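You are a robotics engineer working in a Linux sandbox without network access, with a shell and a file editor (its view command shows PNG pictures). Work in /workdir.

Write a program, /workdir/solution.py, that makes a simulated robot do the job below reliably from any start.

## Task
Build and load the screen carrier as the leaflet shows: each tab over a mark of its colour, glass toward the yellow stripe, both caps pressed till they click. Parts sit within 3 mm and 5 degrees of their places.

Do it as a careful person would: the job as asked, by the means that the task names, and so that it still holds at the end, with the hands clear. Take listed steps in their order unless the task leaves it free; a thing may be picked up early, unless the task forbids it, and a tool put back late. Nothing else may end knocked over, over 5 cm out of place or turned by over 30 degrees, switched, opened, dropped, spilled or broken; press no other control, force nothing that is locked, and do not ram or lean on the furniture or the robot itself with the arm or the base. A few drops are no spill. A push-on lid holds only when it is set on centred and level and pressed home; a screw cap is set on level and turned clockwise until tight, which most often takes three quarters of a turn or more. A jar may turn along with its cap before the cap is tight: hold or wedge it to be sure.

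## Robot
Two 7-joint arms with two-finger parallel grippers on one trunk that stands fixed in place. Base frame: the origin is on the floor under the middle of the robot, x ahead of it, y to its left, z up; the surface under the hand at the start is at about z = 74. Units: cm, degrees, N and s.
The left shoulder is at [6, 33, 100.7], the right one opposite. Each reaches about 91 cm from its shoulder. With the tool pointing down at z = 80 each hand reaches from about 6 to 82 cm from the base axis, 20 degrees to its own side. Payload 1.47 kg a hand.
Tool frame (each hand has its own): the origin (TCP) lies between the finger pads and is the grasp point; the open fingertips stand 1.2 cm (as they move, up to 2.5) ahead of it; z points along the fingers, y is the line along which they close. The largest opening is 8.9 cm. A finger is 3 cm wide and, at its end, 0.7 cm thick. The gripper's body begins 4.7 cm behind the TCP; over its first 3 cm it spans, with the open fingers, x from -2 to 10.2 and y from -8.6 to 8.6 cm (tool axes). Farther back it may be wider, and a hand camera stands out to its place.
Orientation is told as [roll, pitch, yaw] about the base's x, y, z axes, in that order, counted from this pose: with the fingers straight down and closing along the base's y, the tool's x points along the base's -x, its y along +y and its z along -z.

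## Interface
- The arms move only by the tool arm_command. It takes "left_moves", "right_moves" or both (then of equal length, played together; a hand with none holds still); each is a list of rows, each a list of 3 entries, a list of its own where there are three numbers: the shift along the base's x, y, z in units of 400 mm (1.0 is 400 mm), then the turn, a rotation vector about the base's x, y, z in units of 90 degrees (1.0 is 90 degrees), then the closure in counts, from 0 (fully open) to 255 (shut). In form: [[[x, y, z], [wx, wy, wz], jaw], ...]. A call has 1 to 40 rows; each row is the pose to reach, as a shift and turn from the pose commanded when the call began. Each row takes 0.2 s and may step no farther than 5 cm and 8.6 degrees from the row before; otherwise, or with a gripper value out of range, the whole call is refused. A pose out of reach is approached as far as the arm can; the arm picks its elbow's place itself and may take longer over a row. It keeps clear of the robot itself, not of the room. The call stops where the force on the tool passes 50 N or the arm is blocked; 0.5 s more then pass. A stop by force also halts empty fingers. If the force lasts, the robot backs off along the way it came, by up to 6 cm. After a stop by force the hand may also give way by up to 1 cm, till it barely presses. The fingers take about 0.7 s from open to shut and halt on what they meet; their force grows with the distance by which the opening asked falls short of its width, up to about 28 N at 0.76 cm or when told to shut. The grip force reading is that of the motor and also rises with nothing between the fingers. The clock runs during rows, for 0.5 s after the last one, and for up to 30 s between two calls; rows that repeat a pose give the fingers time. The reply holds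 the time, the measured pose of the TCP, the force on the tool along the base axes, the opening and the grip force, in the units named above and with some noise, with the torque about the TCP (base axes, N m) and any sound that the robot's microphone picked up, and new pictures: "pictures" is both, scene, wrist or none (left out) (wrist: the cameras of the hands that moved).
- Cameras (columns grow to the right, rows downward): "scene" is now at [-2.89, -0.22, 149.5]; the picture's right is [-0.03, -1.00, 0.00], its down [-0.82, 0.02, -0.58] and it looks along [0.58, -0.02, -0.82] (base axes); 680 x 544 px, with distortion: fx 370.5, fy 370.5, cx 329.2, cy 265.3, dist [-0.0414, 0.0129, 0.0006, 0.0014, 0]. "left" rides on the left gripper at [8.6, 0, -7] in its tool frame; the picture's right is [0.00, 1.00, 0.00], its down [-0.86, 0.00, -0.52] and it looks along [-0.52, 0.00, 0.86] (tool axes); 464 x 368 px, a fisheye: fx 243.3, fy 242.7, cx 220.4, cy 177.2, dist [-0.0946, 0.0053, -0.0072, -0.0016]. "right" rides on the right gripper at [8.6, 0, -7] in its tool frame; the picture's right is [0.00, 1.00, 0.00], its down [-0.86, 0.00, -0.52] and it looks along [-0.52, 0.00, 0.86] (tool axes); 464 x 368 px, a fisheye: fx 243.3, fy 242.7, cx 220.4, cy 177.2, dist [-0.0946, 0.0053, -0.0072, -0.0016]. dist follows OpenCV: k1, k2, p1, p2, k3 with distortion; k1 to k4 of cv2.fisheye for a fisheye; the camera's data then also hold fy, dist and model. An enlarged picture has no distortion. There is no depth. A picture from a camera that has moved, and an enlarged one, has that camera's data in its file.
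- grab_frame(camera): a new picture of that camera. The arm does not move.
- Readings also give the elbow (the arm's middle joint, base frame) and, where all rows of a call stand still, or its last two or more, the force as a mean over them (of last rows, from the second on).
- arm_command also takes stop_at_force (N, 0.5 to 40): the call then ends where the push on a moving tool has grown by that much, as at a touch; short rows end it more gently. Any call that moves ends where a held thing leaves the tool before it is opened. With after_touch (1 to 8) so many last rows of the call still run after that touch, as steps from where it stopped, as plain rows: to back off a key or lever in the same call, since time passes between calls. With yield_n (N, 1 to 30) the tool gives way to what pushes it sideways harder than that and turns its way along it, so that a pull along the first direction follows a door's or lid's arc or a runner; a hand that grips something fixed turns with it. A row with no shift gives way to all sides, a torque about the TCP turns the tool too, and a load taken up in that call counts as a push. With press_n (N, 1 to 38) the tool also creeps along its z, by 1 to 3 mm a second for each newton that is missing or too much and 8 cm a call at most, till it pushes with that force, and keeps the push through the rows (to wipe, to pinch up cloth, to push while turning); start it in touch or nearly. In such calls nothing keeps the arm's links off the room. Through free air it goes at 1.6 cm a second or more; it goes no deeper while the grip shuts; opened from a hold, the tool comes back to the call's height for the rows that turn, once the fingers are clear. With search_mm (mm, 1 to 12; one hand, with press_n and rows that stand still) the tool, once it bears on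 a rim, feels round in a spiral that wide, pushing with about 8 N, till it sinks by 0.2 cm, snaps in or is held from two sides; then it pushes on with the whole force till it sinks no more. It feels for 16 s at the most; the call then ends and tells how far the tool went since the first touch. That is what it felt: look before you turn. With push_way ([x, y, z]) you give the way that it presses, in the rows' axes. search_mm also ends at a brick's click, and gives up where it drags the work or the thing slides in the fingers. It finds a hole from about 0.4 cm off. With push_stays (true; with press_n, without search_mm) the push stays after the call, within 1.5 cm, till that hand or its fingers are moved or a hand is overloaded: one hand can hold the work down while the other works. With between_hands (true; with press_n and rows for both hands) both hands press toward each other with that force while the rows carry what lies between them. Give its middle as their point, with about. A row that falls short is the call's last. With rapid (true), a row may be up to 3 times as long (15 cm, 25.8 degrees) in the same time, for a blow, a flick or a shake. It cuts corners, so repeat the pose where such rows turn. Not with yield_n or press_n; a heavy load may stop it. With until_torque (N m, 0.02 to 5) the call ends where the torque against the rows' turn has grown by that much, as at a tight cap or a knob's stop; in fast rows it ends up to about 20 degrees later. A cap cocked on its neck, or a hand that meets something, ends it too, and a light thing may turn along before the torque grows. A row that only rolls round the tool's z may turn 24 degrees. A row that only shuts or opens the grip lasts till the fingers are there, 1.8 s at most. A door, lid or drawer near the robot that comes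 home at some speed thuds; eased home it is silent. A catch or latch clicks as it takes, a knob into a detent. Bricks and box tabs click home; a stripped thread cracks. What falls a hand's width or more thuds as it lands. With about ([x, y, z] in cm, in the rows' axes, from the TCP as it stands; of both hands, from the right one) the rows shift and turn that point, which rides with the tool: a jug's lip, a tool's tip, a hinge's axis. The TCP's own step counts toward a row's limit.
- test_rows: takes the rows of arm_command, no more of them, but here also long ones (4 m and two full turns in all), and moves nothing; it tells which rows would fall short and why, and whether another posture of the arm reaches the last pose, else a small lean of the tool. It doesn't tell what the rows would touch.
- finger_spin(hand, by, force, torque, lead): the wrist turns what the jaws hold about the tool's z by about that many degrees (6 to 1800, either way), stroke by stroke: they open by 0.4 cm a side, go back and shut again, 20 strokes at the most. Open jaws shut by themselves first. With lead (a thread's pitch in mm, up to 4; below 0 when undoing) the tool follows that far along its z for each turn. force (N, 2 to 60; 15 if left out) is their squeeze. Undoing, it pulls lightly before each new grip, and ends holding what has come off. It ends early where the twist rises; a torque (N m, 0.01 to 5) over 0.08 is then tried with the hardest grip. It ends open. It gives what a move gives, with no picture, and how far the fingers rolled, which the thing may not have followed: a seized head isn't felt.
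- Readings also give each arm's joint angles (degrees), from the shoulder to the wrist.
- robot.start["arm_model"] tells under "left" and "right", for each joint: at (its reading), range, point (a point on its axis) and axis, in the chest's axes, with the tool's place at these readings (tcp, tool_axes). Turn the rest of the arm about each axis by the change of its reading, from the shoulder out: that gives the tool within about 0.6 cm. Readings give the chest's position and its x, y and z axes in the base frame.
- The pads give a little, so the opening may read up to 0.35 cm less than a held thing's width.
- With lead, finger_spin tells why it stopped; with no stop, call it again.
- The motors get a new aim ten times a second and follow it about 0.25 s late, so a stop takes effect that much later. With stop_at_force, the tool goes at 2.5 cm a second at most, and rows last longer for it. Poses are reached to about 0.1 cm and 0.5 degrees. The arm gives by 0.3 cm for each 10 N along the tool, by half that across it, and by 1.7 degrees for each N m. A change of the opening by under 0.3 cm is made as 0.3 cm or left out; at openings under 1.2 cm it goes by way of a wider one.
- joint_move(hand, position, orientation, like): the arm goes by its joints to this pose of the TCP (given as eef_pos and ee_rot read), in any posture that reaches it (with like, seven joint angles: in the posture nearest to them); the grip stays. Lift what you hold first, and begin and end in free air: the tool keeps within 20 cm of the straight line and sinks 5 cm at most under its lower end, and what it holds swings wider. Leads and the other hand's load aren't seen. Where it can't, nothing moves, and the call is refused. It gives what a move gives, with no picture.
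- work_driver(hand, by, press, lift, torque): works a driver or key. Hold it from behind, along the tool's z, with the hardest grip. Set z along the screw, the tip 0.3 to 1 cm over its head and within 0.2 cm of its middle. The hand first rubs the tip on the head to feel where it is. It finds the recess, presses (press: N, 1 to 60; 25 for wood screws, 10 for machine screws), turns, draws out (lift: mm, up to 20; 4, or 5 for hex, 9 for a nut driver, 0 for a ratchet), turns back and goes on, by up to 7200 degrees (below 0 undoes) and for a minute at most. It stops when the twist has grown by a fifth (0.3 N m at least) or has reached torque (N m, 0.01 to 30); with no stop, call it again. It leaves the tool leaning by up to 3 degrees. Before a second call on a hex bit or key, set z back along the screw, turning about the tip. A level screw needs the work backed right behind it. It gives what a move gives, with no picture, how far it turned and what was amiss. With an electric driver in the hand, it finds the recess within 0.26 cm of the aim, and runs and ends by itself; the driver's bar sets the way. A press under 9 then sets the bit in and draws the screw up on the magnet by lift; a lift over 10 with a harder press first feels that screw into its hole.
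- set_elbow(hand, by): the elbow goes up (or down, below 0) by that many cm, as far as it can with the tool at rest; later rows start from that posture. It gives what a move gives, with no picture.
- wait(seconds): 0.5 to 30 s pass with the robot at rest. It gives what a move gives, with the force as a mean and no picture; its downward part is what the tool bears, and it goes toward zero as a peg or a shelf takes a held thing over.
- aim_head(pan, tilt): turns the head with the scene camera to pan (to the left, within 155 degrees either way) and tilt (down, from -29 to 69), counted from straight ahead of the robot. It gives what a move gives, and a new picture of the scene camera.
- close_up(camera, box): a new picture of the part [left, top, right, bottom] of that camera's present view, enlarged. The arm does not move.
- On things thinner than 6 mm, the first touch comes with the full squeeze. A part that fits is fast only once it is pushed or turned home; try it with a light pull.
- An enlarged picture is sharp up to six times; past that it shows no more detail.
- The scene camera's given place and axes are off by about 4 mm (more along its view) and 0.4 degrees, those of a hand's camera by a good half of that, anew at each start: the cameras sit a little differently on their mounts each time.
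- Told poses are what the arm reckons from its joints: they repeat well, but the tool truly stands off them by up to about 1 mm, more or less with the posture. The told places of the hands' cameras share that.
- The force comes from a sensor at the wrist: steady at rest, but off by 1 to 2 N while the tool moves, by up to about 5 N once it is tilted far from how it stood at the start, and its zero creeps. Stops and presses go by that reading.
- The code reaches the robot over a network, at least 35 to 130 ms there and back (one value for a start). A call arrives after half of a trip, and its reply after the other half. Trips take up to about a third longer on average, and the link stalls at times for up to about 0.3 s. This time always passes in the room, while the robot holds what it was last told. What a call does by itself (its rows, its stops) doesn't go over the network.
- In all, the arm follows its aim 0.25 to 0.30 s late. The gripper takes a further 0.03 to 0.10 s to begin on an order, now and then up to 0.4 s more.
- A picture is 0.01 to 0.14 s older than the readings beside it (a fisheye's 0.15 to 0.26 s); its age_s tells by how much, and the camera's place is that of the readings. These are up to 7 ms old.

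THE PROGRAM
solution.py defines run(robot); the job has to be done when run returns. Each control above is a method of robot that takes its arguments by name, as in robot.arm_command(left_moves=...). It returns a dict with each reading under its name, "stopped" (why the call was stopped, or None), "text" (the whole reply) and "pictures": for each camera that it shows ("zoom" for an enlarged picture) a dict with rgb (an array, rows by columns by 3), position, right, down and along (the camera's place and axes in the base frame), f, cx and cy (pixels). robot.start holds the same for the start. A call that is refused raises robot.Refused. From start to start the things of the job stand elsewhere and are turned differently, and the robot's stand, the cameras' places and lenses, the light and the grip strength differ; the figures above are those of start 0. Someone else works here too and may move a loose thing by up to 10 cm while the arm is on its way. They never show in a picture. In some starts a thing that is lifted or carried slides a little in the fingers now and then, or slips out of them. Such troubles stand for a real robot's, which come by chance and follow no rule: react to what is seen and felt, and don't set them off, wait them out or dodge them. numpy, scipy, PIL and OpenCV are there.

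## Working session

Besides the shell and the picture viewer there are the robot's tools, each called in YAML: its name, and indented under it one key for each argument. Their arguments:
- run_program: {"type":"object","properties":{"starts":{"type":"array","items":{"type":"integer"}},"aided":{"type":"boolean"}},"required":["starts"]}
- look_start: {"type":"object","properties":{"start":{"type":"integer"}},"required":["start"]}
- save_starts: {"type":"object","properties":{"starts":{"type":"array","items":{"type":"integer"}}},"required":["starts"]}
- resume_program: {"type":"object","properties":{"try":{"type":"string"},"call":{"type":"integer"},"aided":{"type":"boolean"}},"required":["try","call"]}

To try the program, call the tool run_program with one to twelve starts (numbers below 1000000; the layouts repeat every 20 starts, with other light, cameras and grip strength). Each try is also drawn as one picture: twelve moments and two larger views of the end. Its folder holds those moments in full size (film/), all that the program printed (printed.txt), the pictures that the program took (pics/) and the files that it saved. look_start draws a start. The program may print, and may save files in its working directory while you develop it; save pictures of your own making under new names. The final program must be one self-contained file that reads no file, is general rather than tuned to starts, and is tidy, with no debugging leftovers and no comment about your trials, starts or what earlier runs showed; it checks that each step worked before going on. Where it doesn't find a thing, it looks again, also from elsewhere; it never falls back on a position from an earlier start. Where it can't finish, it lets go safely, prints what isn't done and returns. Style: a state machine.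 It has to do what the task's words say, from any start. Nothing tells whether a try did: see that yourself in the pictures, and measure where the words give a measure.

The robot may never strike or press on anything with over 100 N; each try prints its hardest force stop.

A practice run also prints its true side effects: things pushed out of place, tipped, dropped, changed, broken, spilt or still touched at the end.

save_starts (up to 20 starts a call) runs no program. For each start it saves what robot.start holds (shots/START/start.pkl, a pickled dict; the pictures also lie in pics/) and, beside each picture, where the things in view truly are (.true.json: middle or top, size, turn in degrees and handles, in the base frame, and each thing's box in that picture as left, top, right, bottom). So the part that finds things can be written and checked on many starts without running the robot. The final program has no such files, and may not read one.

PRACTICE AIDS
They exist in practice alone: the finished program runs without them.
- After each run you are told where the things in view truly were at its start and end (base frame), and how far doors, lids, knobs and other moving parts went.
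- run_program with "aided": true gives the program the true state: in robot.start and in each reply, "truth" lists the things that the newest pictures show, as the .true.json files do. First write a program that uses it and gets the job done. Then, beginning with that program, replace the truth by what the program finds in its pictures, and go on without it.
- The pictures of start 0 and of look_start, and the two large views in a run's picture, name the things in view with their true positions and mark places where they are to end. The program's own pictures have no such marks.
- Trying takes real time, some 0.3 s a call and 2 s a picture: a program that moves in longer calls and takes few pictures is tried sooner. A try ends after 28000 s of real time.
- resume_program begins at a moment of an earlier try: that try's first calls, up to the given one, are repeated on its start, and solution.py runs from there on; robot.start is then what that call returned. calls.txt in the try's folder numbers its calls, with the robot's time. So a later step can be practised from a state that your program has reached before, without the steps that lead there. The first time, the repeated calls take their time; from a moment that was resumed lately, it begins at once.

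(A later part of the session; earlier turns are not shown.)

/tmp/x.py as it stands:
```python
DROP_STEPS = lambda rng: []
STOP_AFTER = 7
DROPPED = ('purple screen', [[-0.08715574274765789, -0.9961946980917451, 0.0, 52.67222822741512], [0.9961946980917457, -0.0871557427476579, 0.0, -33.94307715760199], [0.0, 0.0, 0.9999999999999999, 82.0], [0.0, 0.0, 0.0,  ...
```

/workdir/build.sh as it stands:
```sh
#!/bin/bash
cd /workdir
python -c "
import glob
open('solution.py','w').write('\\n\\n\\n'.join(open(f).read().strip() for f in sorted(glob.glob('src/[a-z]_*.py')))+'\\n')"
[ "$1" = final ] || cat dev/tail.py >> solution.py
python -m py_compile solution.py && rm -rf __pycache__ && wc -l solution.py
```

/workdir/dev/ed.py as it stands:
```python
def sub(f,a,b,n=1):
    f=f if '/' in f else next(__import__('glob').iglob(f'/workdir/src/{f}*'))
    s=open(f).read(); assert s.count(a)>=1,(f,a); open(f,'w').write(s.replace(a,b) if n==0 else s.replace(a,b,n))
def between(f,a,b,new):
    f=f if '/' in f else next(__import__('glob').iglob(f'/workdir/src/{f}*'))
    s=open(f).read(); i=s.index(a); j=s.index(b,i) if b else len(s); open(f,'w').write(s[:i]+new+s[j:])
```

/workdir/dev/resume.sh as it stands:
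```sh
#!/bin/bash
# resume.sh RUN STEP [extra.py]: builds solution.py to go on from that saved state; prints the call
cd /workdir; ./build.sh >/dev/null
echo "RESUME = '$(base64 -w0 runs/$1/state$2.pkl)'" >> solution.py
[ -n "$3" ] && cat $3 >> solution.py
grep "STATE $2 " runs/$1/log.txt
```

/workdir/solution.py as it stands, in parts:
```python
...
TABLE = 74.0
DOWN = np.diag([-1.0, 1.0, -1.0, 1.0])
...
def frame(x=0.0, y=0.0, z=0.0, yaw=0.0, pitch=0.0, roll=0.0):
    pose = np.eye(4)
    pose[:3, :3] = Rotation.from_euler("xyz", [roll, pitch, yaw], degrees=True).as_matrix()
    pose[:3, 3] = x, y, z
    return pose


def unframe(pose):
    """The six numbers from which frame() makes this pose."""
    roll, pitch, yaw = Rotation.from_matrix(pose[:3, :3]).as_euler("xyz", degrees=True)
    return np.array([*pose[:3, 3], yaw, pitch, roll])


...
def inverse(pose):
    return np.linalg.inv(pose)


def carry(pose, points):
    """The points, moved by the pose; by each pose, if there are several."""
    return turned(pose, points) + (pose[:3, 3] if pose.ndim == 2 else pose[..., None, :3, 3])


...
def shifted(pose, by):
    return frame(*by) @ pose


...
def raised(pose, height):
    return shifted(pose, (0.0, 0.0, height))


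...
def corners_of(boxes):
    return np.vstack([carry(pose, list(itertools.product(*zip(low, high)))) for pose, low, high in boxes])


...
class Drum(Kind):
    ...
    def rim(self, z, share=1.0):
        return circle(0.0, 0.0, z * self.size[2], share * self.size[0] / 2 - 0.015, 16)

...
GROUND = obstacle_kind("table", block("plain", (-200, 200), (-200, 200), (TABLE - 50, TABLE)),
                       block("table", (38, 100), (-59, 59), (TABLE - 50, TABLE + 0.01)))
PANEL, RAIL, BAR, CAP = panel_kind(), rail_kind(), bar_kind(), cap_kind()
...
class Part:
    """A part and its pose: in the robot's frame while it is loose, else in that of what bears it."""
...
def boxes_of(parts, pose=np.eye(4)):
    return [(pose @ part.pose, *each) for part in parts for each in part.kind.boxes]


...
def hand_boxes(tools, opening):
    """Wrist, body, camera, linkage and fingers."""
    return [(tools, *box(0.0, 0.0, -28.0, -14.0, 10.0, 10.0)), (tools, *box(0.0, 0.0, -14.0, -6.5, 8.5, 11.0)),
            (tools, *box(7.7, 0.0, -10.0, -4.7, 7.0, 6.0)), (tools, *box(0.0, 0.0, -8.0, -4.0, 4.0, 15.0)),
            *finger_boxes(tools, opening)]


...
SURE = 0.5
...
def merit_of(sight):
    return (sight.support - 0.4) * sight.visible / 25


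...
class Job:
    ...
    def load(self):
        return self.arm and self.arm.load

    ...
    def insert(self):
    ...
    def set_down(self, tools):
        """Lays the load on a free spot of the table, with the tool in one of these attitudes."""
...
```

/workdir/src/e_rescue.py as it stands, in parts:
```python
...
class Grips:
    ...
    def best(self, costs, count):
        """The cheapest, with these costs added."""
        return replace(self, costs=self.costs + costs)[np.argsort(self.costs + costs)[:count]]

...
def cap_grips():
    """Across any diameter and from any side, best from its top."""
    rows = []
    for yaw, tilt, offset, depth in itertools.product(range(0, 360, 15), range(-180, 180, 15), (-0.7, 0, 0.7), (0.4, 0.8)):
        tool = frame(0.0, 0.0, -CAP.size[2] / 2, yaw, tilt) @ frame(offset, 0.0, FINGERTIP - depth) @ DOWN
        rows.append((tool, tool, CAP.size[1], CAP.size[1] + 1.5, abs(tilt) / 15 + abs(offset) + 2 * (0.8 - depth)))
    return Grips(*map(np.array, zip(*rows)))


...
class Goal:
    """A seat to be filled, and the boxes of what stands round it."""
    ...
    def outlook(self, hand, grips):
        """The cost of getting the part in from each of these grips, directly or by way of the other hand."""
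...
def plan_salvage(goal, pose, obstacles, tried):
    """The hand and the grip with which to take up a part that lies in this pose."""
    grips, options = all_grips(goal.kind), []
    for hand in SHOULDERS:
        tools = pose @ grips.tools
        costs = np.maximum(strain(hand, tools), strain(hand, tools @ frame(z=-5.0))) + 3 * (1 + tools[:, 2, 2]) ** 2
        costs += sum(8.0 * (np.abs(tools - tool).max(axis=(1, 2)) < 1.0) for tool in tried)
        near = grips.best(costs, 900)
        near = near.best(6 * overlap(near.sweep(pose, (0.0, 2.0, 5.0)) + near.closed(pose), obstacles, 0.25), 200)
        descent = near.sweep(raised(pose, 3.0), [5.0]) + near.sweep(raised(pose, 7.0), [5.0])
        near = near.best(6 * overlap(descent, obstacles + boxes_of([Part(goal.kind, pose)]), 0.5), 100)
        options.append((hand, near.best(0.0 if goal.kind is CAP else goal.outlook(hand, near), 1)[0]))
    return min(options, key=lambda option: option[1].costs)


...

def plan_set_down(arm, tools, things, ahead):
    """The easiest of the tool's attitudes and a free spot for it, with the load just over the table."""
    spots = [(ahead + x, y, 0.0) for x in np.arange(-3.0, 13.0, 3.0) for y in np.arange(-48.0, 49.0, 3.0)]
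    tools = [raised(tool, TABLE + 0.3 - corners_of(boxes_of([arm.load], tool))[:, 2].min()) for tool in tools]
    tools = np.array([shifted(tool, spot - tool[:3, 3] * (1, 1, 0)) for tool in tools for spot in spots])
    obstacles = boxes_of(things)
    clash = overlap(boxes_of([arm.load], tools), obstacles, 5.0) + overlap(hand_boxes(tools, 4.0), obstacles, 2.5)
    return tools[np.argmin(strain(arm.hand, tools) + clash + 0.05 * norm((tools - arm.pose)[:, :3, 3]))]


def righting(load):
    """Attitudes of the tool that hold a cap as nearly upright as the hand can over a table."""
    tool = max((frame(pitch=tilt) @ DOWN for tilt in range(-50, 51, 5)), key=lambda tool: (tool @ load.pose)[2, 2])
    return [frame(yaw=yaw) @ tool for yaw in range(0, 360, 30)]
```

```bash
cd /workdir && cat src/f_bench.py
```

```text
# ---------------------------------------------------------------- what is where

LEVEL = (0.5, 0.5, 0.0, 3.0, 0.0, 0.0)
FROM_AFAR = (1.0, 1.0, 1.0, 3.0, 0.3, 0.3)
TABLE_MIDDLE, TABLE_REACH = np.array([62.0, 0.0, TABLE]), (38.0, 68.0)
SURE = 0.5


def look_for(picture, patches, edges, guess, reach, turns, freedom=LEVEL, cell=0.2, least=0.35):
    """Searches round the guess by colour, then fits the edges. Returns None if they don't agree."""
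    for _, pose in search(picture, patches, guess[:3, 3], reach, heading(guess) + np.array(turns), cell, least=least):
        sight = fit([picture], edges, pose, freedom, 3 * cell)
        if sight.support > SURE:
            return sight
    return None


def search_table(picture, kind, least):
    """The poses in which parts of this kind seem to stand waiting."""
    return [pose for _, pose in search(picture, kind.patches, TABLE_MIDDLE + (0, 0, kind.rest), TABLE_REACH, kind.headings,
                                       min(0.3, kind.size[0] / 11), 6, (kind.size[0], 2.5), least)]


def is_new(pose, known):
    return all(distance(pose, each) > 2.0 for each in known)


def see_load(picture, kind, tool, held):
    """The part's pose in the tool's frame, for it may have slid down or turned between the fingers."""
    if kind.is_screen or kind is CAP:
        return held
    pinch = inverse(held) @ frame(z=1.5)
    guesses = [tool @ held @ pinch @ frame(pitch=pitch) @ inverse(pinch) @ frame(z=-slid)
               for slid in (0.0, 0.6, 1.2) for pitch in (0.0, -4.0, 4.0) if slid or not pitch]
    sights = [fit([picture], kind.edges, guess, (0.2, 0.05, 0.4, 0.3, 3.0, 0.0), 0.3) for guess in guesses]
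    best = max(sights, key=lambda sight: sight.support + 0.1 * (sight is sights[0]))
    return inverse(tool) @ best.pose if best.support > SURE else held


class Bench:
    """What is known of the things on the table, and how pictures bring it up to date."""

    def __init__(self):
        self.todo, self.built, self.loose = leaflet_steps(), [], []
        self.base = self.holder = self.rack = self.leaflet = None
        self.vacant = []    # parts that a closer look did not bear out

    def carrier(self):
        return [Part(BASE, np.eye(4)), *self.built]

    @property
    def panels_lean(self):
        """They do so in their grooves till a rail holds them."""
        return not any(part.kind is RAIL for part in self.built)

    def screens(self):
        return [part for part in self.loose if part.kind.is_screen]

    def standing_screens(self):
        """Those in the holder and those in the carrier."""
        return self.screens() + [Part(part.kind, self.base @ part.pose) for part in self.built if part.kind.is_screen]

    def missing(self, kind):
        return sum(step.kind is kind for step in self.todo) - sum(part.kind is kind for part in self.loose)

    def fixtures(self):
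        known = ((HOLDER, self.holder), (RACK, self.rack), (LEAFLET, self.leaflet))
        return ([Part(part.kind, self.base @ part.pose) for part in self.carrier()]
                + [Part(kind, pose) for kind, pose in known if pose is not None])

    @property
    def ahead(self):
        """How far from the robot the row of things stands, which is well inside the table's edge."""
        return np.median([part.pose[0, 3] for part in self.fixtures() if part.kind in (BASE, HOLDER, RACK)])

    def obstacles(self):
        return boxes_of(self.fixtures())

    def surroundings(self, part):
        """Everything that is known, but for this part."""
        return [Part(GROUND, np.eye(4)), *self.fixtures(), *(each for each in self.loose if each is not part)]

    def goal(self, seat):
        return Goal(seat.kind, self.base @ seat.pose, boxes_of(self.carrier(), self.base))

    def fill(self, seat, part):
        self.loose.remove(part)
        self.todo.remove(seat)
        self.built.append(seat)

    def forget(self, part):
        self.loose.remove(part)
        self.vacant.append(part)

    def find_base(self, picture, guess, reach, turns, cell=0.4):
        frame_parts = [part for part in self.carrier() if part.kind in (BASE, PANEL, RAIL)]
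        for _, pose in search(picture, patches_of(frame_parts), guess[:3, 3], reach,
                              heading(guess) + np.array(turns), cell, least=0.2):
            return self.follow_base(picture, pose) or self.follow_base(picture, pose, FROM_AFAR)
        return False

    def follow_base(self, picture, guess, freedom=LEVEL):
        """Refines the carrier's pose from a picture that shows it close to the guess."""
        rigid = [part for part in self.carrier() if part.kind in (BASE, PANEL, RAIL)]
        rigid = rigid[:1] if self.panels_lean else rigid
        sight = fit([picture.behind(boxes_of(self.built, guess))], edges_of(rigid), guess, freedom, 0.5)
        if sight.support > SURE:
            self.base = levelled(sight.pose, TABLE)
        return sight.support > SURE

    def place_holder(self, pose):
        for screen in self.screens():
            screen.pose = pose @ inverse(self.holder) @ screen.pose
        self.holder = pose

    def stock(self):
        return [Part(screen.kind, inverse(self.holder) @ screen.pose) for screen in self.screens()]

    def find_holder(self, picture):
        rim = [each for each in HOLDER.patches if each[0] == "table"]
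        patches = HOLDER.patches if self.holder is None else rim + patches_of(self.stock())
        for _, pose in search(picture, patches, TABLE_MIDDLE, TABLE_REACH, np.arange(0, 360, 2), 0.3, 4, (8, 8), 0.1):
            if distance(pose, self.base) > 16:
                self.holder = pose
                self.loose = [part for part in self.loose if not part.kind.is_screen]
                self.loose += [Part(part.kind, pose @ part.pose) for part in screens_in_holder(picture, pose)]
                return

    def take_stock(self, picture):
        """Looks for those things whose places are not known."""
        picture = picture.behind(boxes_of(self.built, self.base))
        if self.leaflet is None:
            for _, pose in search(picture, LEAFLET.patches, (self.base[0, 3] + 28, 0.0, TABLE), (16, 30),
                                  np.arange(-30, 31, 2), 0.4, least=0.55):
                self.leaflet = pose @ frame(x=-1.5) @ LEAFLET_LEAN
        if any(self.missing(kind) for kind in SCREENS.values()):
            self.find_holder(picture)
        for kind in filter(self.missing, (PANEL, RAIL, BAR, CAP)):
            for pose in search_table(picture, kind, kind.least):
                known = [part.pose for part in self.loose + self.vacant if part.kind is kind]
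                if self.missing(kind) > 0 and is_new(pose, known):
                    self.loose.append(Part(kind, pose))
        racked = [part.pose for part in self.loose if part.kind in (PANEL, RAIL)]
        if self.rack is None and len(racked) == 4:
            self.rack = frame(*np.mean(racked, axis=0)[:2, 3], TABLE, heading(racked[-1]))

    def follow_part(self, picture, part):
        """Refines a loose part's pose from close by. Tells whether it is still there."""
        kind = part.kind
        turns, leeway = ([0], 0.0) if kind is CAP else (range(-14, 15), 2.0)
        sights = [look_for(picture, kind.patches, kind.edges, part.pose @ frame(yaw=turn), 3.2, turns,
                           (0.5, 0.5, 0, leeway, 0, 0), 0.1, 0.6) for turn in (0, 180)[:1 + (kind is PANEL)]]
        if any(sights):
            part.pose = max(filter(None, sights), key=lambda sight: sight.support).pose
        return any(sights)

    def follow_screen(self, picture, screen):
        """Refines the poses of the holder and of a screen in it.

        Returns how far the screen's top leans off its slot, or None if they are not there.
        """
        stock = self.stock()
        yaw = heading(along_lines(picture, raised(self.holder, 5.0), 16.0, 21.0, np.arange(-5, 5.1, 0.25)))
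        for _, pose in search(picture, patches_of(stock), self.holder[:3, 3], 1.4, [yaw], 0.1):
            holder = fit([picture.behind(boxes_of(stock, pose))], edges_of([Part(HOLDER, np.eye(4)), *stock]),
                         pose, (0.5, 0.5, 0, 0, 0, 0), 0.6)
            if holder.support > SURE / 2:
                self.place_holder(holder.pose)
                tab = fit([picture], screen.kind.edges, screen.pose, (0.3, 0.6, 0, 0, 0, 0), 0.7)
                if tab.support > SURE:
                    along, across, _ = (inverse(screen.pose) @ tab.pose)[:3, 3]
                    screen.pose = screen.pose @ frame(x=along)
                    return 0.85 * across * screen.pose[:3, 1]
        return None

    def see_panel(self, picture, seat):
        """The best fit of a panel that stands in its groove and may lean."""
        return max((fit([picture], PANEL.edges, self.base @ seat.pose @ frame(y=lean), (0.15, 0.3, 0, 0.3, 0, 0), 0.25)
                    for lean in (0.0, 0.3, 0.6)), key=lambda sight: sight.support * sight.visible)

    def sits(self, picture, seat):
        """Whether the picture shows the part down in its seat."""
        self.follow_base(picture.behind(boxes_of([seat], self.base)), self.base)
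        picture, target = picture.behind(boxes_of(self.built, self.base)), self.base @ seat.pose
        if seat.kind is PANEL:
            target = self.see_panel(picture, seat).pose
        sight = fit([picture], seat.kind.edges, target, (0.2, 0.1, 0.3, 0.3, 1.0, 0.0), 0.4)
        _, _, height, _, pitch, _ = unframe(inverse(target) @ sight.pose)
        return sight.support > SURE and abs(height) < 0.65 and abs(pitch) < 2.5

    def is_seated(self, pose, seat):
        """Whether a part in this pose is in its seat."""
        kind, play = seat.kind, 0.5 + 0.4 * (seat.kind is PANEL)
        ends = np.array([(-0.5, 0.0, 0.0), (0.5, 0.0, 0.0)]) * kind.size[0]
        offsets = [inverse(self.base @ seat.pose) @ pose @ frame(yaw=turn) for turn in kind.turns]
        return any(norm(carry(offset, ends) - ends).max() < play and offset[2, 2] > 0.98 for offset in offsets)

    def way_in(self, picture, seat):
        """The poses by which a part goes from above its seat into it, as the picture shows the carrier."""
        kind, target = seat.kind, self.base @ seat.pose
        if kind is RAIL and self.panels_lean:
            front, back = ((self.see_panel(picture, panel).pose - self.base @ panel.pose)[:3, 3] @ target[:3, 0]
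                           for panel in sorted(self.built[:2], key=lambda panel: -panel.pose[1, 3]))
            return rail_way(target, *np.clip((0.85 * front, 1.15 * back), -0.52, 0.52))
        if kind is PANEL:
            return panel_way(target)
        if kind.is_screen:
            return screen_way(target, kind)
        if kind in (BAR, CAP):
            hidden = picture.behind(boxes_of(self.built, self.base))
            far, near = (fit([hidden], RAIL.edges, self.base @ rail.pose, (0.1, 0.1, 0, 0.3, 0, 0), 0.3).pose[:3, 3]
                         for rail in self.built[2:4])
            place = (far + near) / 2 + (far - near) * seat.pose[0, 3] / (2 * PIN_SPACING)
            target = frame(*place[:2], target[2, 3], bearing(far - near))
        return [raised(target, kind.entry + HOVER), target]
```

```bash
cd /workdir && cat src/g_job.py
```

```text
# ---------------------------------------------------------------- the job

VIEW_HEIGHT = TABLE + 15.2
OVER_A_HEAP = TABLE + 20.0
SAG = 2.5       # by so much a part may hang lower in the fingers than it was taken
STATIONS = [(0, 0, 90), (-10, 0, 90), (0, 10, 180), (0, -10, 180), (-10, 0, 270), (0, 0, 270)]
NUDGES = [(0.0, 0.0, 0.0), (0.0, 0.0, 0.0), (0.0, 0.1, 0.0), (0.0, -0.1, 0.0), (0.0, 0.0, 0.5), (0.0, 0.0, -0.5),
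          (0.2, 0.1, -0.5), (-0.2, -0.1, 0.5), (0.2, -0.1, -0.5), (-0.2, 0.1, 0.5),
          (0.0, 0.2, 0.0), (0.0, -0.2, 0.0), (0.4, 0.0, 0.0), (-0.4, 0.0, 0.0)]


class Job:
    """The state machine. Each state is a method that returns the state to go on with."""

    def __init__(self, robot):
        self.link = Link(robot)
        self.arms = {hand: Arm(self.link, hand) for hand in SHOULDERS}
        self.bench = Bench()
        self.scene_correction = np.eye(4)
        self.arm = self.part = self.seat = self.plan = self.lean = self.way = self.push = None
        self.span = 0.0
        self.slide = self.drag = np.zeros(3)
        self.failures, self.tried = Counter(), []
        self.random = np.random.default_rng(0)

    def run(self):
        state = self.find_base
        while state:
            try:
                state = state()
            except Dropped:
                state = self.recover
            except (Trouble, self.link.robot.Refused) as trouble:
                state = self.give_up(trouble)

    def again(self, state, reason, limit=4):
        """Goes back to a state, unless the same thing has gone wrong too often in this step."""
        self.failures[reason] += 1
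        if self.failures[reason] > limit:
            raise Trouble(reason)
        return state

    def use(self, hand, clear=CLEAR_HEIGHT):
        self.arms[other(hand)].park(clear)
        self.arm = self.arms[hand]

    @property
    def load(self):
        return self.arm and self.arm.load

    @property
    def meeting(self):
        """How far ahead a part is held up in the air: within easy reach, yet over the table."""
        return np.clip(self.bench.ahead, 48.0, 61.0)

    def check_hold(self):
        if self.arm.opening < self.span - 0.2 - 0.04 * self.span:
            raise Dropped

    # ------------------------------------------------------------ looking over the table

    def head_view(self, points, pieces=1):
        """A picture from the head, enlarged to these points."""
        view = Picture(self.link.call("aim_head", pan=0.0, tilt=48.0)["pictures"]["scene"])
        pixels = view.project(points)
        (left, top), (right, bottom) = np.clip([pixels.min(0), pixels.max(0)], 0, view.rgb.shape[1::-1])
        cuts = np.linspace(left + 4, right - 4, pieces + 1)
        boxes = [[int(start - 4), int(top), int(end + 4), int(bottom)] for start, end in zip(cuts, cuts[1:])]
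        picture = stitched([self.link.call("close_up", camera="scene", box=each)["pictures"]["zoom"] for each in boxes])
        picture.pose = picture.pose @ self.scene_correction
        return picture

    def overview(self, clear=CLEAR_HEIGHT):
        """The whole table, with both arms out of the way."""
        for arm in self.arms.values():
            arm.park(clear)
        return self.head_view([(30, 62, TABLE), (30, -62, TABLE), (105, 0, TABLE + 6)], 3)

    def views(self):
        """Pictures of the table: from the head, then from each hand at several places."""
        yield self.overview()
        if not self.load:
            for hand, shoulder in SHOULDERS.items():
                self.use(hand)
                for x, y in ((70, 0.9), (62, 1.5), (45, 1.2), (45, 0.3), (66, 0.2)):
                    place = np.array([x, y * shoulder[1], TABLE + 24])
                    tool = frame(*place, bearing(place - shoulder) + 180, 20.0) @ DOWN
                    self.arm.travel(within_reach(hand, tool), opening=FULL_OPENING)
                    yield self.arm.look()

    def look_round(self, place, first, scale):
        """Pictures of a place on the table from four sides."""
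        place = np.array([*place[:2], TABLE + 3.0])
        self.use(min(SHOULDERS, key=lambda hand: norm(SHOULDERS[hand] - place)), OVER_A_HEAP)
        arm, pictures = self.arm, []
        for side in range(first, 360, 90):
            eye = place + scale * (15.0 * direction(bearing(place - SHOULDERS[arm.hand]) + side) + (0.0, 0.0, 26.0))
            arm.travel(plan_view(arm.hand, eye, place, arm.pose, self.bench.obstacles()), FULL_OPENING, OVER_A_HEAP)
            pictures.append(arm.look())
        return pictures

    def find_base(self):
        for picture in self.views():
            if self.bench.find_base(picture, frame(*TABLE_MIDDLE), (30, 45), range(0, 360, 3)):
                return self.calibrate if not self.bench.built and not self.load else self.align
        raise Trouble("the base is not to be seen")

    def calibrate(self):
        """Each hand sees the base from several sides, which tells how the cameras sit on their mounts."""
        bench = self.bench
        for hand, shoulder in SHOULDERS.items():
            self.use(hand)
            middle, sights = frame(*bench.base[:2, 3], VIEW_HEIGHT, bearing(bench.base[:3, 3] - shoulder)), []
            for out, aside, roll in STATIONS:
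                tool = middle @ frame(out, aside, 0.0, roll) @ frame(x=3.0) @ DOWN
                self.arm.travel(within_reach(hand, tool, 63.0), opening=FULL_OPENING)
                sights.append(look_for(self.arm.look(), BASE.patches, BASE.edges, bench.base, 3.0, range(-4, 5),
                                       (0.5, 0.5, 0.3, 2.0, 0.5, 0.5)))
            solution = all(sights) and hand_eye([sight.matches[0] for sight in sights], levelled(sights[-1].pose, TABLE))
            if not solution:
                return self.again(self.find_base, "the hands do not see the base where it should be")
            bench.base, correction = solution
            self.arm.camera_correction = self.arm.camera_correction @ correction
        return self.arrange

    def arrange(self):
        """Lines the head's camera up with the hands, and decides whether the base must come nearer."""
        bench, picture = self.bench, self.overview()
        seen = look_for(picture, BASE.patches, BASE.edges, bench.base, 3.5, range(-3, 4), FROM_AFAR, 0.3)
        if not seen:
            return self.again(self.find_base, "the head does not see the base where it should be")
        correction = inverse(picture.pose) @ bench.base @ inverse(seen.pose) @ picture.pose
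        self.scene_correction, picture.pose = self.scene_correction @ correction, picture.pose @ correction
        bench.take_stock(picture)
        self.drag = plan_drag(bench.holder, bench.screens()) if bench.screens() else np.zeros(3)
        parts = [Part(part.kind, shifted(part.pose, self.drag * part.kind.is_screen)) for part in bench.loose]
        self.slide = plan_slide(picture, bench.base, parts, bench.todo)
        return self.slide_base if self.slide.any() else self.choose

    def slide_base(self):
        """Hooks the base's far edge with both fingers and draws it nearer."""
        bench = self.bench
        hand, hooks = plan_hook(bench.base, self.slide, bench.obstacles()[1:])
        self.use(hand)
        arm, goal = self.arm, shifted(bench.base, self.slide)
        arm.travel(within_reach(hand, raised(hooks[0], 3.0)), opening=HOOK_OPENING)
        if not arm.feel(hooks[0], force=5.0):
            slack = -1.3 * unit(self.slide)
            arm.feel(*(pose for hook in hooks[1:] for pose in (hook, shifted(hook, slack))), force=20.0)
        arm.move(shifted(arm.pose, (0.8, 0.0, 0.3)), within_reach(hand, shifted(arm.pose, (0.8, 0.0, 3.0))))
        arm.travel(self.view_from(frame(*goal[:3, 3], heading(arm.aim @ DOWN)) @ DOWN), opening=FULL_OPENING)
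        if not bench.find_base(arm.look(), goal, 12.0, range(-20, 21, 2)):
            return self.again(self.find_base, "the base is lost from sight")
        if distance(bench.base, goal) > 2.0:
            return self.again(self.arrange, "the base does not come nearer")
        return self.choose

    def survey(self):
        """Looks for the parts that the next step needs. One that is nowhere to be seen may have fallen over."""
        bench, kind = self.bench, self.seat.kind
        for picture in self.views():
            bench.take_stock(picture)
            if bench.missing(kind) <= 0:
                return self.choose
        self.part = next((part for part in bench.vacant if part.kind is kind), Part(kind, frame(*TABLE_MIDDLE)))
        bench.loose.append(self.part)
        bench.vacant.clear()
        return self.again(self.recover, f"a {kind.name} is not to be seen")

    # ------------------------------------------------------------ taking a part

    def choose(self):
        """Picks the part, the hand and the grip for the leaflet's next step."""
        bench = self.bench
        if not bench.todo:
            return self.finish
        self.seat, kind = bench.todo[0], bench.todo[0].kind
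        if self.drag.any():
            self.part, self.plan = plan_drag_grip(bench.screens())
        elif bench.missing(kind) > 0:
            return self.survey
        else:
            parts = [part for part in bench.loose if part.kind is kind]
            seats = [Part(kind, bench.base @ step.pose) for step in bench.todo if step.kind is kind]
            things = bench.fixtures() + bench.loose if kind in (BAR, CAP) else ()
            self.part, _, self.plan = plan_kind(parts, seats, things, bench.standing_screens())[0]
        if self.plan.cost >= IMPOSSIBLE:
            return self.recover
        self.use(self.plan.hand)
        return self.find_screen if self.part.kind.is_screen else self.find_part

    def afresh(self, reason):
        """Goes for a part again. If that has not helped twice, it may no longer stand as it should."""
        if self.failures[reason] >= 2 and not self.drag.any():
            return self.again(self.recover, reason, 6)
        if self.part.kind.is_screen:
            self.bench.find_holder(self.overview())
        return self.again(self.choose, reason, 6)

    def view_from(self, tool):
        return within_reach(self.arm.hand, raised(tool, max(0.0, VIEW_HEIGHT - tool[2, 3])))

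    def beside(self, tool):
        """A screen is seen from beside its plane, where its tab shows its face."""
        aside = tool[:3, 1] * np.sign(tool[:3, 1] @ (SHOULDERS[self.arm.hand] - tool[:3, 3]))
        return shifted(tool, 6 * aside - 3 * tool[:3, 0])

    def find_part(self):
        self.arm.travel(self.view_from(self.part.pose @ self.plan.grip), opening=FULL_OPENING)
        self.lean, before, reason = np.zeros(3), self.part.pose, f"the {self.part.kind.name} is not where it was seen"
        if not self.bench.follow_part(self.arm.look(), self.part):
            self.bench.forget(self.part)
            return self.again(self.survey, reason, 6)
        return self.grasp if mismatch(self.part.kind, before, self.part.pose) < 1.8 else self.again(self.choose, reason, 6)

    def find_screen(self):
        view = self.view_from(self.beside(self.part.pose @ self.plan.grip))
        self.arm.travel(view, opening=self.part.kind.openings[0])
        self.lean = self.bench.follow_screen(self.arm.look(), self.part)
        return self.afresh(f"the {self.part.kind.name} is not where it was seen") if self.lean is None else self.grasp

    def grasp(self):
        arm, kind = self.arm, self.part.kind
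        tool = self.part.pose @ self.plan.grip
        above = within_reach(arm.hand, raised(shifted(tool, self.lean), self.plan.depth + 1.0))
        arm.grip(kind.openings[0])
        arm.travel(above)
        arm.settle(above)
        blocked = arm.feel(shifted(tool, self.lean), force=6.0)
        if not blocked:
            arm.grip(0.0, by=-self.lean)
        if blocked or not arm.pinches(kind.size[1]):
            arm.grip(kind.openings[0])
            arm.move(above)
            return self.afresh(f"the fingers miss the {kind.name}")
        if self.drag.any():
            return self.drag_holder
        x, _, z, _, pitch, _ = unframe(inverse(arm.pose) @ tool)
        arm.load, self.span = Part(kind, frame(x, 0.0, z, pitch=pitch) @ inverse(self.plan.seat_grip)), kind.size[1]
        arm.move(within_reach(arm.hand, raised(arm.aim, 2.0)), pace=0.7, rest=0)
        return self.align

    def drag_holder(self):
        """Draws the holder nearer by its nearest screen, so that the farthest comes within reach."""
        arm, start = self.arm, self.arm.pose
        arm.feel(shifted(arm.aim, self.drag), force=14.0, pace=0.4)
        moved = (arm.pose - start)[:3, 3] * (1, 1, 0)
        arm.grip(self.part.kind.openings[0], by=(arm.pose - arm.aim)[:3, 3])
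        arm.move(raised(arm.aim, 5.0), pace=1.0, rest=0)
        self.bench.place_holder(shifted(self.bench.holder, moved))
        self.drag = np.zeros(3)
        return self.choose

    # ------------------------------------------------------------ setting it in

    def align(self):
        """Holds the part over its seat, and sees both in one picture."""
        arm, bench, kind = self.arm, self.bench, self.seat.kind
        height = kind.entry + HOVER + {CAP: 2.0, RAIL: 5.0 * bench.panels_lean}.get(kind, 0.0)
        view = raised(bench.base @ self.seat.pose @ inverse(arm.load.pose), height)
        if kind is BAR:
            view = shifted(view, 3.5 * view[:3, 1])
        arm.travel(within_reach(arm.hand, raised(view, SAG)))
        self.check_hold()
        if arm.move(within_reach(arm.hand, view), pace=0.5, stop_at_force=4.5):
            return self.again(self.inspect, f"the {kind.name} slides in the fingers")
        picture = arm.look()
        before, arm.load.pose = arm.load.pose, see_load(picture, kind, arm.pose, arm.load.pose)
        if mismatch(kind, before, arm.load.pose) > 1.0:
            return self.again(self.inspect, f"the {kind.name} slides in the fingers")
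        picture = picture.behind(boxes_of([arm.load], arm.pose))
        if not bench.follow_base(picture, bench.base):
            return self.again(self.find_base, "the carrier is not where it was seen")
        self.way = bench.way_in(picture, self.seat)
        return self.insert

    def insert(self):
        arm, kind, target = self.arm, self.seat.kind, self.way[-1]
        reason = f"the {kind.name} does not go in"
        along, across, yaw = NUDGES[self.failures[reason]]
        nudge = target @ frame(along, across, 0.0, yaw) @ inverse(target)
        above, *way, home = [nudge @ pose @ inverse(arm.load.pose) for pose in self.way]
        arm.move(above, pace=1.5)
        arm.settle(above)
        arm.feel(*way, raised(home, -0.3), force=4.5 if kind.is_screen else 10.0, pace=0.35)
        if kind is CAP and 0.4 < (arm.pose - home)[2, 3] < 1.5:
            arm.move(arm.aim, press_n=10.0, search_mm=4.0, push_way=[0.0, 0.0, -1.0])
        if (arm.pose - home)[2, 3] < 0.2 + 0.3 * kind.entry:
            return self.release
        arm.move(raised(arm.aim, (above - arm.aim)[2, 3]), pace=1.0)
        doubtful = self.failures[reason] % 4 == 2 and kind is not CAP
        return self.again(self.inspect if doubtful else self.align, reason, len(NUDGES) - 1)

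    def release(self):
        arm, kind, u = self.arm, self.seat.kind, self.seat.pose[0, 3]
        beside_rail = kind.is_screen and abs(u) > SLOTS[-2] + 1.0
        away = -0.2 * np.sign(u) * beside_rail * self.bench.base[:3, 0]
        self.part.pose, arm.load = self.way[-1], None
        arm.grip(kind.openings[1], by=(arm.pose - arm.aim)[:3, 3] + away)
        arm.move(within_reach(arm.hand, raised(arm.aim, kind.depth + 1.0)), pace=1.0, rest=0)
        return self.check

    def check(self):
        """Sees from above that the part sits in its place."""
        arm, bench, kind = self.arm, self.bench, self.seat.kind
        view = raised(arm.aim, 3.0)
        if kind.is_screen or kind is RAIL:
            arm.travel(self.view_from(self.beside(view)))
        else:
            arm.travel(self.view_from(view), FULL_OPENING)
        return self.secure if bench.sits(arm.look(), self.seat) else self.recover

    def secure(self):
        """A cap is pushed down its pin with the shut fingertips till it clicks."""
        if self.seat.kind is not CAP or "snap" in self.link.sounds:
            return self.tick_off
        hand, tool = plan_press(self.part.pose, self.arm.hand, self.arm.pose)
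        self.use(hand)
        arm = self.arm
        arm.travel(raised(tool, 1.0), opening=0.0)
        arm.feel(raised(tool, -0.6), force=6.0)
        for _ in range(9):
            deeper = shifted(arm.aim, (*(tool - arm.pose)[:2, 3], -0.5))
            if "snap" in self.link.sounds or arm.force[2] > 42.0 or arm.move(deeper, pace=0.3, rest=0):
                break
        arm.move(raised(tool, 1.0), pace=0.7, rest=0)
        return self.check if "snap" in self.link.sounds else self.again(self.check, "the cap does not click", 3)

    def tick_off(self):
        self.bench.fill(self.seat, self.part)
        self.failures, self.tried, self.link.sounds = Counter(), [], []
        return self.choose

    # ------------------------------------------------------------ getting a part back

    def recover(self):
        """Looks from all sides for a part that has left the fingers or does not sit as it should."""
        bench, part, kind = self.bench, self.part, self.part.kind
        expected = [part.pose, bench.base @ self.seat.pose]
        if self.load:
            expected.insert(0, self.arm.pose @ self.load.pose)
            self.arm.load = None
        pictures, place, things = [], expected[0], bench.surroundings(part)
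        scale = 0.55 if kind is CAP else 1.0
        for attempt in range(4):
            if attempt > 1 or kind is CAP:
                place = spot(self.overview(OVER_A_HEAP), kind, expected, things, self.random)
            pictures = pictures[-4:] + self.look_round(place[:3, 3], 45 - 45 * (attempt % 2), scale)
            sight = locate(pictures, kind, [place, *expected], things, self.random, 24.0 * scale ** 2)
            if sight and sight.support > SURE and merit_of(sight) > 1.5:
                part.pose = laid_flat(kind, sight.pose)
                if bench.is_seated(part.pose, self.seat):
                    return self.secure
                if kind is CAP and stands_free(part, things):
                    part.pose = levelled(part.pose, TABLE + kind.rest)
                    return self.again(self.choose, "the cap cannot be put on")
                return self.again(self.salvage, f"the {kind.name} cannot be taken up again", 10)
        raise Trouble(f"the {kind.name} is lost from sight")

    def salvage(self):
        """Takes the part up as it lies, and draws it clear."""
        part, kind, things = self.part, self.part.kind, self.bench.surroundings(self.part)
        goal = self.bench.goal(self.seat)
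        hand, grip = plan_salvage(goal, part.pose, boxes_of(things), self.tried)
        self.push = kind is not CAP and plan_push(goal, part, things, self.tried, grip.costs + 2.5 * len(self.tried) - 5.0)
        if self.push:
            return self.push_free
        if grip.costs >= IMPOSSIBLE:
            raise Trouble(f"the {kind.name} lies out of reach")
        tool, self.span = part.pose @ grip.tools, grip.spans
        self.tried.append(tool)
        arm = self.approach(hand, tool @ frame(z=-5.0), grip.openings)
        if self.take(arm, tool, grip):
            arm.load = Part(kind, pinched(kind, inverse(arm.pose) @ part.pose, self.span))
            if any(self.draw_out(ways_out(arm, self.span, things)[choice]) for choice in (0, 3, 6, 9)):
                self.tried = []
                return self.stand_cap if kind is CAP else self.inspect
            part.pose, arm.load = arm.pose @ arm.load.pose, None
        arm.grip(grip.openings)
        arm.feel(arm.aim @ frame(z=-5.0), force=9.0)
        return self.recover

    def approach(self, hand, tool, opening):
        """Brings a hand to a pose near the fallen part, which may stand higher than all else."""
        clear = max(CLEAR_HEIGHT, corners_of(boxes_of([self.part]))[:, 2].max() + 2.0)
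        self.use(hand, clear)
        self.arm.travel(tool, opening, clear)
        return self.arm

    def draw_out(self, shifts):
        """Tells whether the load came all the way without catching on something."""
        for shift in shifts:
            if self.arm.feel(shifted(self.arm.aim, shift), force=7.0):
                self.arm.move(shifted(self.arm.aim, -0.5 * unit(shift)))
                return False
        return True

    def push_free(self):
        """The fingers push the part along its length, out of the place that hems it in."""
        push, self.tried = self.push, [self.push.tool]
        on_table = corners_of(boxes_of([self.part]))[:, 2].max() < TABLE + BASE_SIZE[2]
        arm = self.approach(push.hand, raised(push.tool, 4.0), push.opening)
        arm.settle(arm.aim)
        if arm.feel(raised(push.tool, -1.0 if on_table else -0.4), force=3.5, pace=0.3) and not on_table:
            arm.move(raised(arm.aim, 0.1), rest=0)
        start = arm.pose
        if (start - push.tool)[2, 3] < 1.0:
            arm.feel(shifted(arm.aim, push.shift + unit(push.shift)), force=7.0 if on_table else 2.0, pace=0.3)
            self.part.pose = shifted(self.part.pose, (arm.pose - start)[:3, 3])
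        arm.feel(shifted(arm.aim, -0.6 * unit(push.shift)), raised(arm.aim, 3.0), force=9.0)
        self.bench.find_base(self.overview(OVER_A_HEAP), self.bench.base, 6.0, range(-15, 16, 3))
        return self.recover

    def stand_cap(self):
        """A cap is set down on the table, as upright as the grip allows, to be taken afresh."""
        self.set_down(righting(self.load))
        return self.recover

    @staticmethod
    def take(arm, tool, grip):
        """Feels its way in along the fingers and shuts them. Tells whether they hold the part."""
        arm.settle(arm.aim)
        growth = fingertip(grip.spans) - fingertip(grip.openings)
        touched = arm.feel(tool @ frame(z=1.5 * growth), force=3.5, pace=0.4)
        short = (tool - arm.pose)[:3, 3] @ tool[:3, 2]
        if short > 0.7:
            return False
        arm.grip(0.0, by=-tool[:3, 2] * growth * (0.7 if touched else 1.0))
        return arm.pinches(grip.spans, 0.9)

    def inspect(self):
        """Shows the part to the head from both sides, to see how it sits between the fingers."""
        arm, kind, views = self.arm, self.part.kind, []
        tools = [frame(self.meeting, 0.3 * SHOULDERS[arm.hand][1], MEETING_HEIGHT, yaw) @ DOWN for yaw in (-90, 90)]
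        for tool in sorted(tools, key=lambda tool: abs(posture(arm.hand, tool)[2] - arm.roll)):
            arm.travel(arm.lifted(tool, CLEAR_HEIGHT))
            self.check_hold()
            room = [(pose, low - 3.0, high + 3.0) for pose, low, high in boxes_of([arm.load], arm.pose)]
            picture = self.head_view(corners_of(room))
            views.append(see_in_hand(picture, arm.load, arm.pose, self.span, self.bench.surroundings(self.part)))
        flips = list(zip(*views))
        sights = max(flips, key=lambda flip: sum(map(merit_of, flip)) + (flip is flips[0]))
        least = max(0.4, 0.75 * max(sight.support for sight in sights))
        seen = [sight.pose for sight in sights if sight.support > least] or [arm.load.pose]
        held = pinched(kind, halfway(seen[0], seen[-1]), self.span)
        holds = np.array([held @ frame(yaw=turn) for turn in kind.turns])
        goal = self.bench.goal(self.seat)
        costs = goal.directly(arm.hand, inverse(holds))
        arm.load.pose = holds[costs.argmin()]
        return self.align if costs.min() < goal.least_cost + HANDOVER and arm.pinches(self.span) else self.hand_over

    def hand_over(self):
        """The other hand takes the part by a better grip."""
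        giver, taker, kind = self.arm, self.arms[other(self.arm.hand)], self.part.kind
        grip, pose = plan_handover(self.bench.goal(self.seat), giver.hand, giver.load, self.span, self.meeting)
        if grip.costs >= IMPOSSIBLE:
            raise Trouble(f"the {kind.name} cannot be turned the right way")
        giver.travel(pose @ inverse(giver.load.pose))
        tool = giver.pose @ giver.load.pose @ grip.tools
        taker.travel(tool @ frame(z=-12.0), grip.openings)
        self.check_hold()
        if self.take(taker, tool, grip):
            taker.load = Part(kind, pinched(kind, inverse(taker.pose) @ giver.pose @ giver.load.pose, grip.spans))
            giver.load, self.arm, free, opening, self.span = None, taker, giver, self.span + 2.0, grip.spans
        else:
            free, opening = taker, grip.openings
        free.grip(opening)
        free.move(free.aim @ frame(z=-12.0), pace=1.5)
        free.park()
        return self.again(self.inspect, f"the hands cannot pass the {kind.name} on", 5)

    # ------------------------------------------------------------ the end

    def set_down(self, tools):
        """Lays the load on a free spot of the table, with the tool in one of these attitudes."""
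        arm = self.arm
        tool = plan_set_down(arm, tools, self.bench.surroundings(self.part)[1:], self.bench.ahead)
        arm.travel(raised(tool, SAG + 0.5))
        arm.feel(raised(tool, -1.0), force=3.0, pace=0.12)
        self.part.pose, arm.load = arm.pose @ arm.load.pose, None
        arm.grip(self.span + 2.0)
        arm.move(arm.aim @ frame(z=-5.0), pace=1.0)

    def give_up(self, trouble):
        """Lets go safely and tells what is left to do."""
        print(f"Stopped because {trouble}. Not done:", ", ".join(step.kind.name for step in self.bench.todo))
        with suppress(Trouble, Dropped, self.link.robot.Refused):
            if self.load:
                self.set_down([frame(yaw=yaw) @ DOWN for yaw in range(0, 360, 45)])
        for arm in self.arms.values():
            with suppress(Trouble, Dropped, self.link.robot.Refused):
                arm.park(OVER_A_HEAP)

    def finish(self):
        for arm in self.arms.values():
            arm.park()
        print("The carrier is built and loaded.")


def run(robot):
    Job(robot).run()
```

```bash
cd /workdir && cp -r src backup/src_ctx10 && cat dev/ed.py && cat dev/tally.sh && cat dev/redrop.py && ls runs | tail -20
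```

```text
def sub(f,a,b,n=1):
    f=f if '/' in f else next(__import__('glob').iglob(f'/workdir/src/{f}*'))
    s=open(f).read(); assert s.count(a)>=1,(f,a); open(f,'w').write(s.replace(a,b) if n==0 else s.replace(a,b,n))
def between(f,a,b,new):
    f=f if '/' in f else next(__import__('glob').iglob(f'/workdir/src/{f}*'))
    s=open(f).read(); i=s.index(a); j=s.index(b,i) if b else len(s); open(f,'w').write(s[:i]+new+s[j:])
#!/bin/bash
# tally.sh RUNPREFIX: one line a start
for d in /workdir/runs/$1*; do echo -n "$(basename $d | sed s/start//): "; awk '
/^STATE/{printf "|%s", $2} /INJECT/{printf " I"} /left the tool/{printf " DROP"} /^recover/{printf " r"} /^salvage/{printf " s"} /^inspect/{printf " i"} /^hand_over/{printf " H"} /^push_free/{printf " P"} /^(right_cap|stand_cap)/{printf " U"}
/^survey/{printf " sv"} /^find_base/{if (NR>5) printf " fb"} /STUCK/{printf " x"} /      grip /{printf "%s", $3} /fingers miss/{printf " miss"} /not where/{printf " nw"} /slides in/{printf " sl"} /not click/{printf " nc"} /^GIVE/{printf " %s", $0} /^finish/{printf " DONE"}' $d/log.txt | sed 's/\(|[0-9]*\)\(|[0-9]*\)*\(|[0-9]*\)/\3/g'; echo; done
# redrop.py RUN CASE: builds solution.py to go on right after the drop before that case
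import sys,re,pickle,subprocess
r,c=sys.argv[1:3]; d=pickle.load(open(f'/workdir/runs/{r}/case{c}.pkl','rb')); step=len(d['built'])
n=None; last=None
for l in open(f'/workdir/runs/{r}/log.txt'):
    m=re.match(r'\s+#(\d+)',l)
    if m: last=int(m[1])
    if l.startswith('recover'): n=last
    if f'locate case{c} ' in l: break
st=pickle.load
import io
class U(pickle.Unpickler):
    def persistent_load(s,p): return p
loose=U(open(f'/workdir/runs/{r}/state{step}.pkl','rb')).load()['bench']['loose']
import numpy as np
own=max((p for p in loose if p[1]==d['part'][0]),key=lambda p:min([np.linalg.norm((p[2]-q)[:2,3]) for k,q in d['loose'] if k==p[1]],default=0))
open('/tmp/x.py','w').write(f"DROP_STEPS = lambda rng: []\nSTOP_AFTER = {step+1}\nDROPPED = {(d['part'][0],own[2].tolist(),d['last_seen'].tolist(),n)}\n")
subprocess.run(['bash','/workdir/dev/resume.sh',r,str(step),'/tmp/x.py'],stdout=subprocess.DEVNULL); print('call',n)
032_start40
033_start40
034_start60
035_start66
036_start66
037_start64
038_start64
039_start64
040_start68
040_start69
040_start70
040_start71
040_start72
040_start73
041_start74
041_start75
041_start76
041_start77
041_start88
041_start91
```

```bash
cd /workdir && cat > /tmp/e.py <<'EOF'
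import sys; sys.path.insert(0,'/workdir/dev')
from ed import *
between('e_rescue','def righting(load):',None,'''def righting(holds):
    """For each hold on a cap, the tool's tilt that sets it down most nearly upright, and what is then amiss."""
    tools = np.array([frame(pitch=tilt) @ DOWN for tilt in range(-70, 71, 5)])
    caps = tools[:, None] @ inverse(holds)
    floors = np.array([corners_of(hand_boxes(tool, CAP.size[1]))[:, 2].min() for tool in tools])
    falls = carry(caps, CAP.rim(0) + CAP.rim(-1))[..., 2].min(axis=-1) - floors[:, None]
    costs = np.degrees(np.arccos(np.clip(caps[..., 2, 2], -1, 1))) / 15 + 3 * np.maximum(0.0, falls)
    return tools[costs.argmin(axis=0)], costs.min(axis=0)
''')
sub('e_rescue',"near.best(0.0 if goal.kind is CAP else goal.outlook(hand, near), 1)[0]))","near.best(outlook, 1)[0]))")
sub('e_rescue',"        options.append((hand, near.best(outlook","        outlook = righting(near.holds)[1] if goal.kind is CAP else goal.outlook(hand, near)\n        options.append((hand, near.best(outlook")
sub('e_rescue',"abs(tilt) / 15 + abs(offset) + 2 * (0.8 - depth)","abs(tilt) / 60 + abs(offset) + 2 * (0.8 - depth)")
sub('e_rescue','"""Across any diameter and from any side, best from its top."""','"""Across any diameter and from any side."""')
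sub('e_rescue',"""    tools = [raised(tool, TABLE + 0.3 - corners_of(boxes_of([arm.load], tool))[:, 2].min()) for tool in tools]
""","""    lowest = [corners_of(boxes_of([arm.load], tool) + hand_boxes(tool, arm.opening))[:, 2].min() for tool in tools]
    tools = [raised(tool, TABLE + 0.3 - height) for tool, height in zip(tools, lowest)]
""")
sub('e_rescue',"def plan_set_down(arm, tools, things, ahead):\n    \"\"\"The easiest of the tool's attitudes and a free spot for it, with the load just over the table.\"\"\"\n",
 "def plan_set_down(arm, attitude, things, ahead):\n    \"\"\"The easiest free spot and heading for the tool in this attitude, with the load just over the table.\"\"\"\n")
between('e_rescue',"    lowest = [corners_of","    tools = np.array([shifted(tool, spot","""    lowest = corners_of(boxes_of([arm.load], attitude) + hand_boxes(attitude, arm.opening))[:, 2].min()
    tools = [frame(z=TABLE + 0.3 - lowest, yaw=yaw) @ attitude for yaw in range(0, 360, 30)]
""")
sub('e_rescue',"tools = np.array([shifted(tool, spot - tool[:3, 3] * (1, 1, 0)) for tool in tools for spot in spots])","tools = np.array([shifted(tool, spot) for tool in tools for spot in spots])")
sub('g_job',"self.set_down(righting(self.load))","self.set_down(righting(inverse(self.load.pose)[None])[0][0])")
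sub('g_job',"""    def set_down(self, tools):
        \"\"\"Lays the load on a free spot of the table, with the tool in one of these attitudes.\"\"\"""","""    def set_down(self, attitude):
        \"\"\"Lays the load on a free spot of the table, with the tool in this attitude.\"\"\"""")
sub('g_job',"plan_set_down(arm, tools, self","plan_set_down(arm, attitude, self")
sub('g_job',"self.set_down([frame(yaw=yaw) @ DOWN for yaw in range(0, 360, 45)])","self.set_down(DOWN)")
sub('g_job',"if sight and sight.support > SURE and merit_of(sight) > 1.5:","if sight and sight.support > (0.68 if kind is CAP else SURE) and merit_of(sight) > 1.5:")
EOF
python /tmp/e.py && sed -n '/^def plan_set_down/,$p' src/e_rescue.py && ./build.sh final && cat > /tmp/t.py <<'EOF'
import sys; sys.path.insert(0,'/workdir')
from solution import *
for name,pose in (("side",frame(60,0,TABLE+1.1,30,90)),("inverted",frame(60,0,TABLE,30,180)),("upright",frame(60,0,TABLE+1.7,30,0))):
    goal=Goal(CAP,frame(60,10,86),[])
    h,g=plan_salvage(goal,pose,boxes_of([Part(GROUND,np.eye(4))]),[])
    t,c=righting(g.holds[None])
    print(name,h,g.costs,(pose@g.tools)[:3,2].round(2),(pose@g.tools)[:3,0].round(2),'-> tilt',unframe(t[0]@DOWN).round(0),c,np.degrees(np.arccos((t[0]@inverse(g.holds))[2,2])))
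EOF
python /tmp/t.py
```

```text
def plan_set_down(arm, attitude, things, ahead):
    """The easiest free spot and heading for the tool in this attitude, with the load just over the table."""
    spots = [(ahead + x, y, 0.0) for x in np.arange(-3.0, 13.0, 3.0) for y in np.arange(-48.0, 49.0, 3.0)]
    lowest = corners_of(boxes_of([arm.load], attitude) + hand_boxes(attitude, arm.opening))[:, 2].min()
    tools = [frame(z=TABLE + 0.3 - lowest, yaw=yaw) @ attitude for yaw in range(0, 360, 30)]
    tools = np.array([shifted(tool, spot) for tool in tools for spot in spots])
    obstacles = boxes_of(things)
    clash = overlap(boxes_of([arm.load], tools), obstacles, 5.0) + overlap(hand_boxes(tools, 4.0), obstacles, 2.5)
    return tools[np.argmin(strain(arm.hand, tools) + clash + 0.05 * norm((tools - arm.pose)[:, :3, 3]))]


def righting(holds):
    """For each hold on a cap, the tool's tilt that sets it down most nearly upright, and what is then amiss."""
    tools = np.array([frame(pitch=tilt) @ DOWN for tilt in range(-70, 71, 5)])
    caps = tools[:, None] @ inverse(holds)
    floors = np.array([corners_of(hand_boxes(tool, CAP.size[1]))[:, 2].min() for tool in tools])
    falls = carry(caps, CAP.rim(0) + CAP.rim(-1))[..., 2].min(axis=-1) - floors[:, None]
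    costs = np.degrees(np.arccos(np.clip(caps[..., 2, 2], -1, 1))) / 15 + 3 * np.maximum(0.0, falls)
    return tools[costs.argmin(axis=0)], costs.min(axis=0)
2467 solution.py
side left 3.0868164812755907 [-0.22 -0.13 -0.97] [ 0.84  0.48 -0.26] -> tilt [ 0.  0.  0.  0. 70.  0.] [0.33333333] 5.000000000000138
inverted left 10.70453922538038 [-0.07 -0.25 -0.97] [ 0.25  0.93 -0.26] -> tilt [ 0.  0.  0.  0. 70.  0.] [7.15105608] 95.0
upright left 0.0 [ 0.  0. -1.] [-0.87 -0.5   0.  ] -> tilt [0. 0. 0. 0. 0. 0.] [0.] 0.0
```

```bash
cd /workdir && cat dev/resume.sh && python dev/redrop.py 041_start74 2
```

```text
#!/bin/bash
# resume.sh RUN STEP [extra.py]: builds solution.py to go on from that saved state; prints the call
cd /workdir; ./build.sh >/dev/null
echo "RESUME = '$(base64 -w0 runs/$1/state$2.pkl)'" >> solution.py
[ -n "$3" ] && cat $3 >> solution.py
grep "STATE $2 " runs/$1/log.txt
call 346
```

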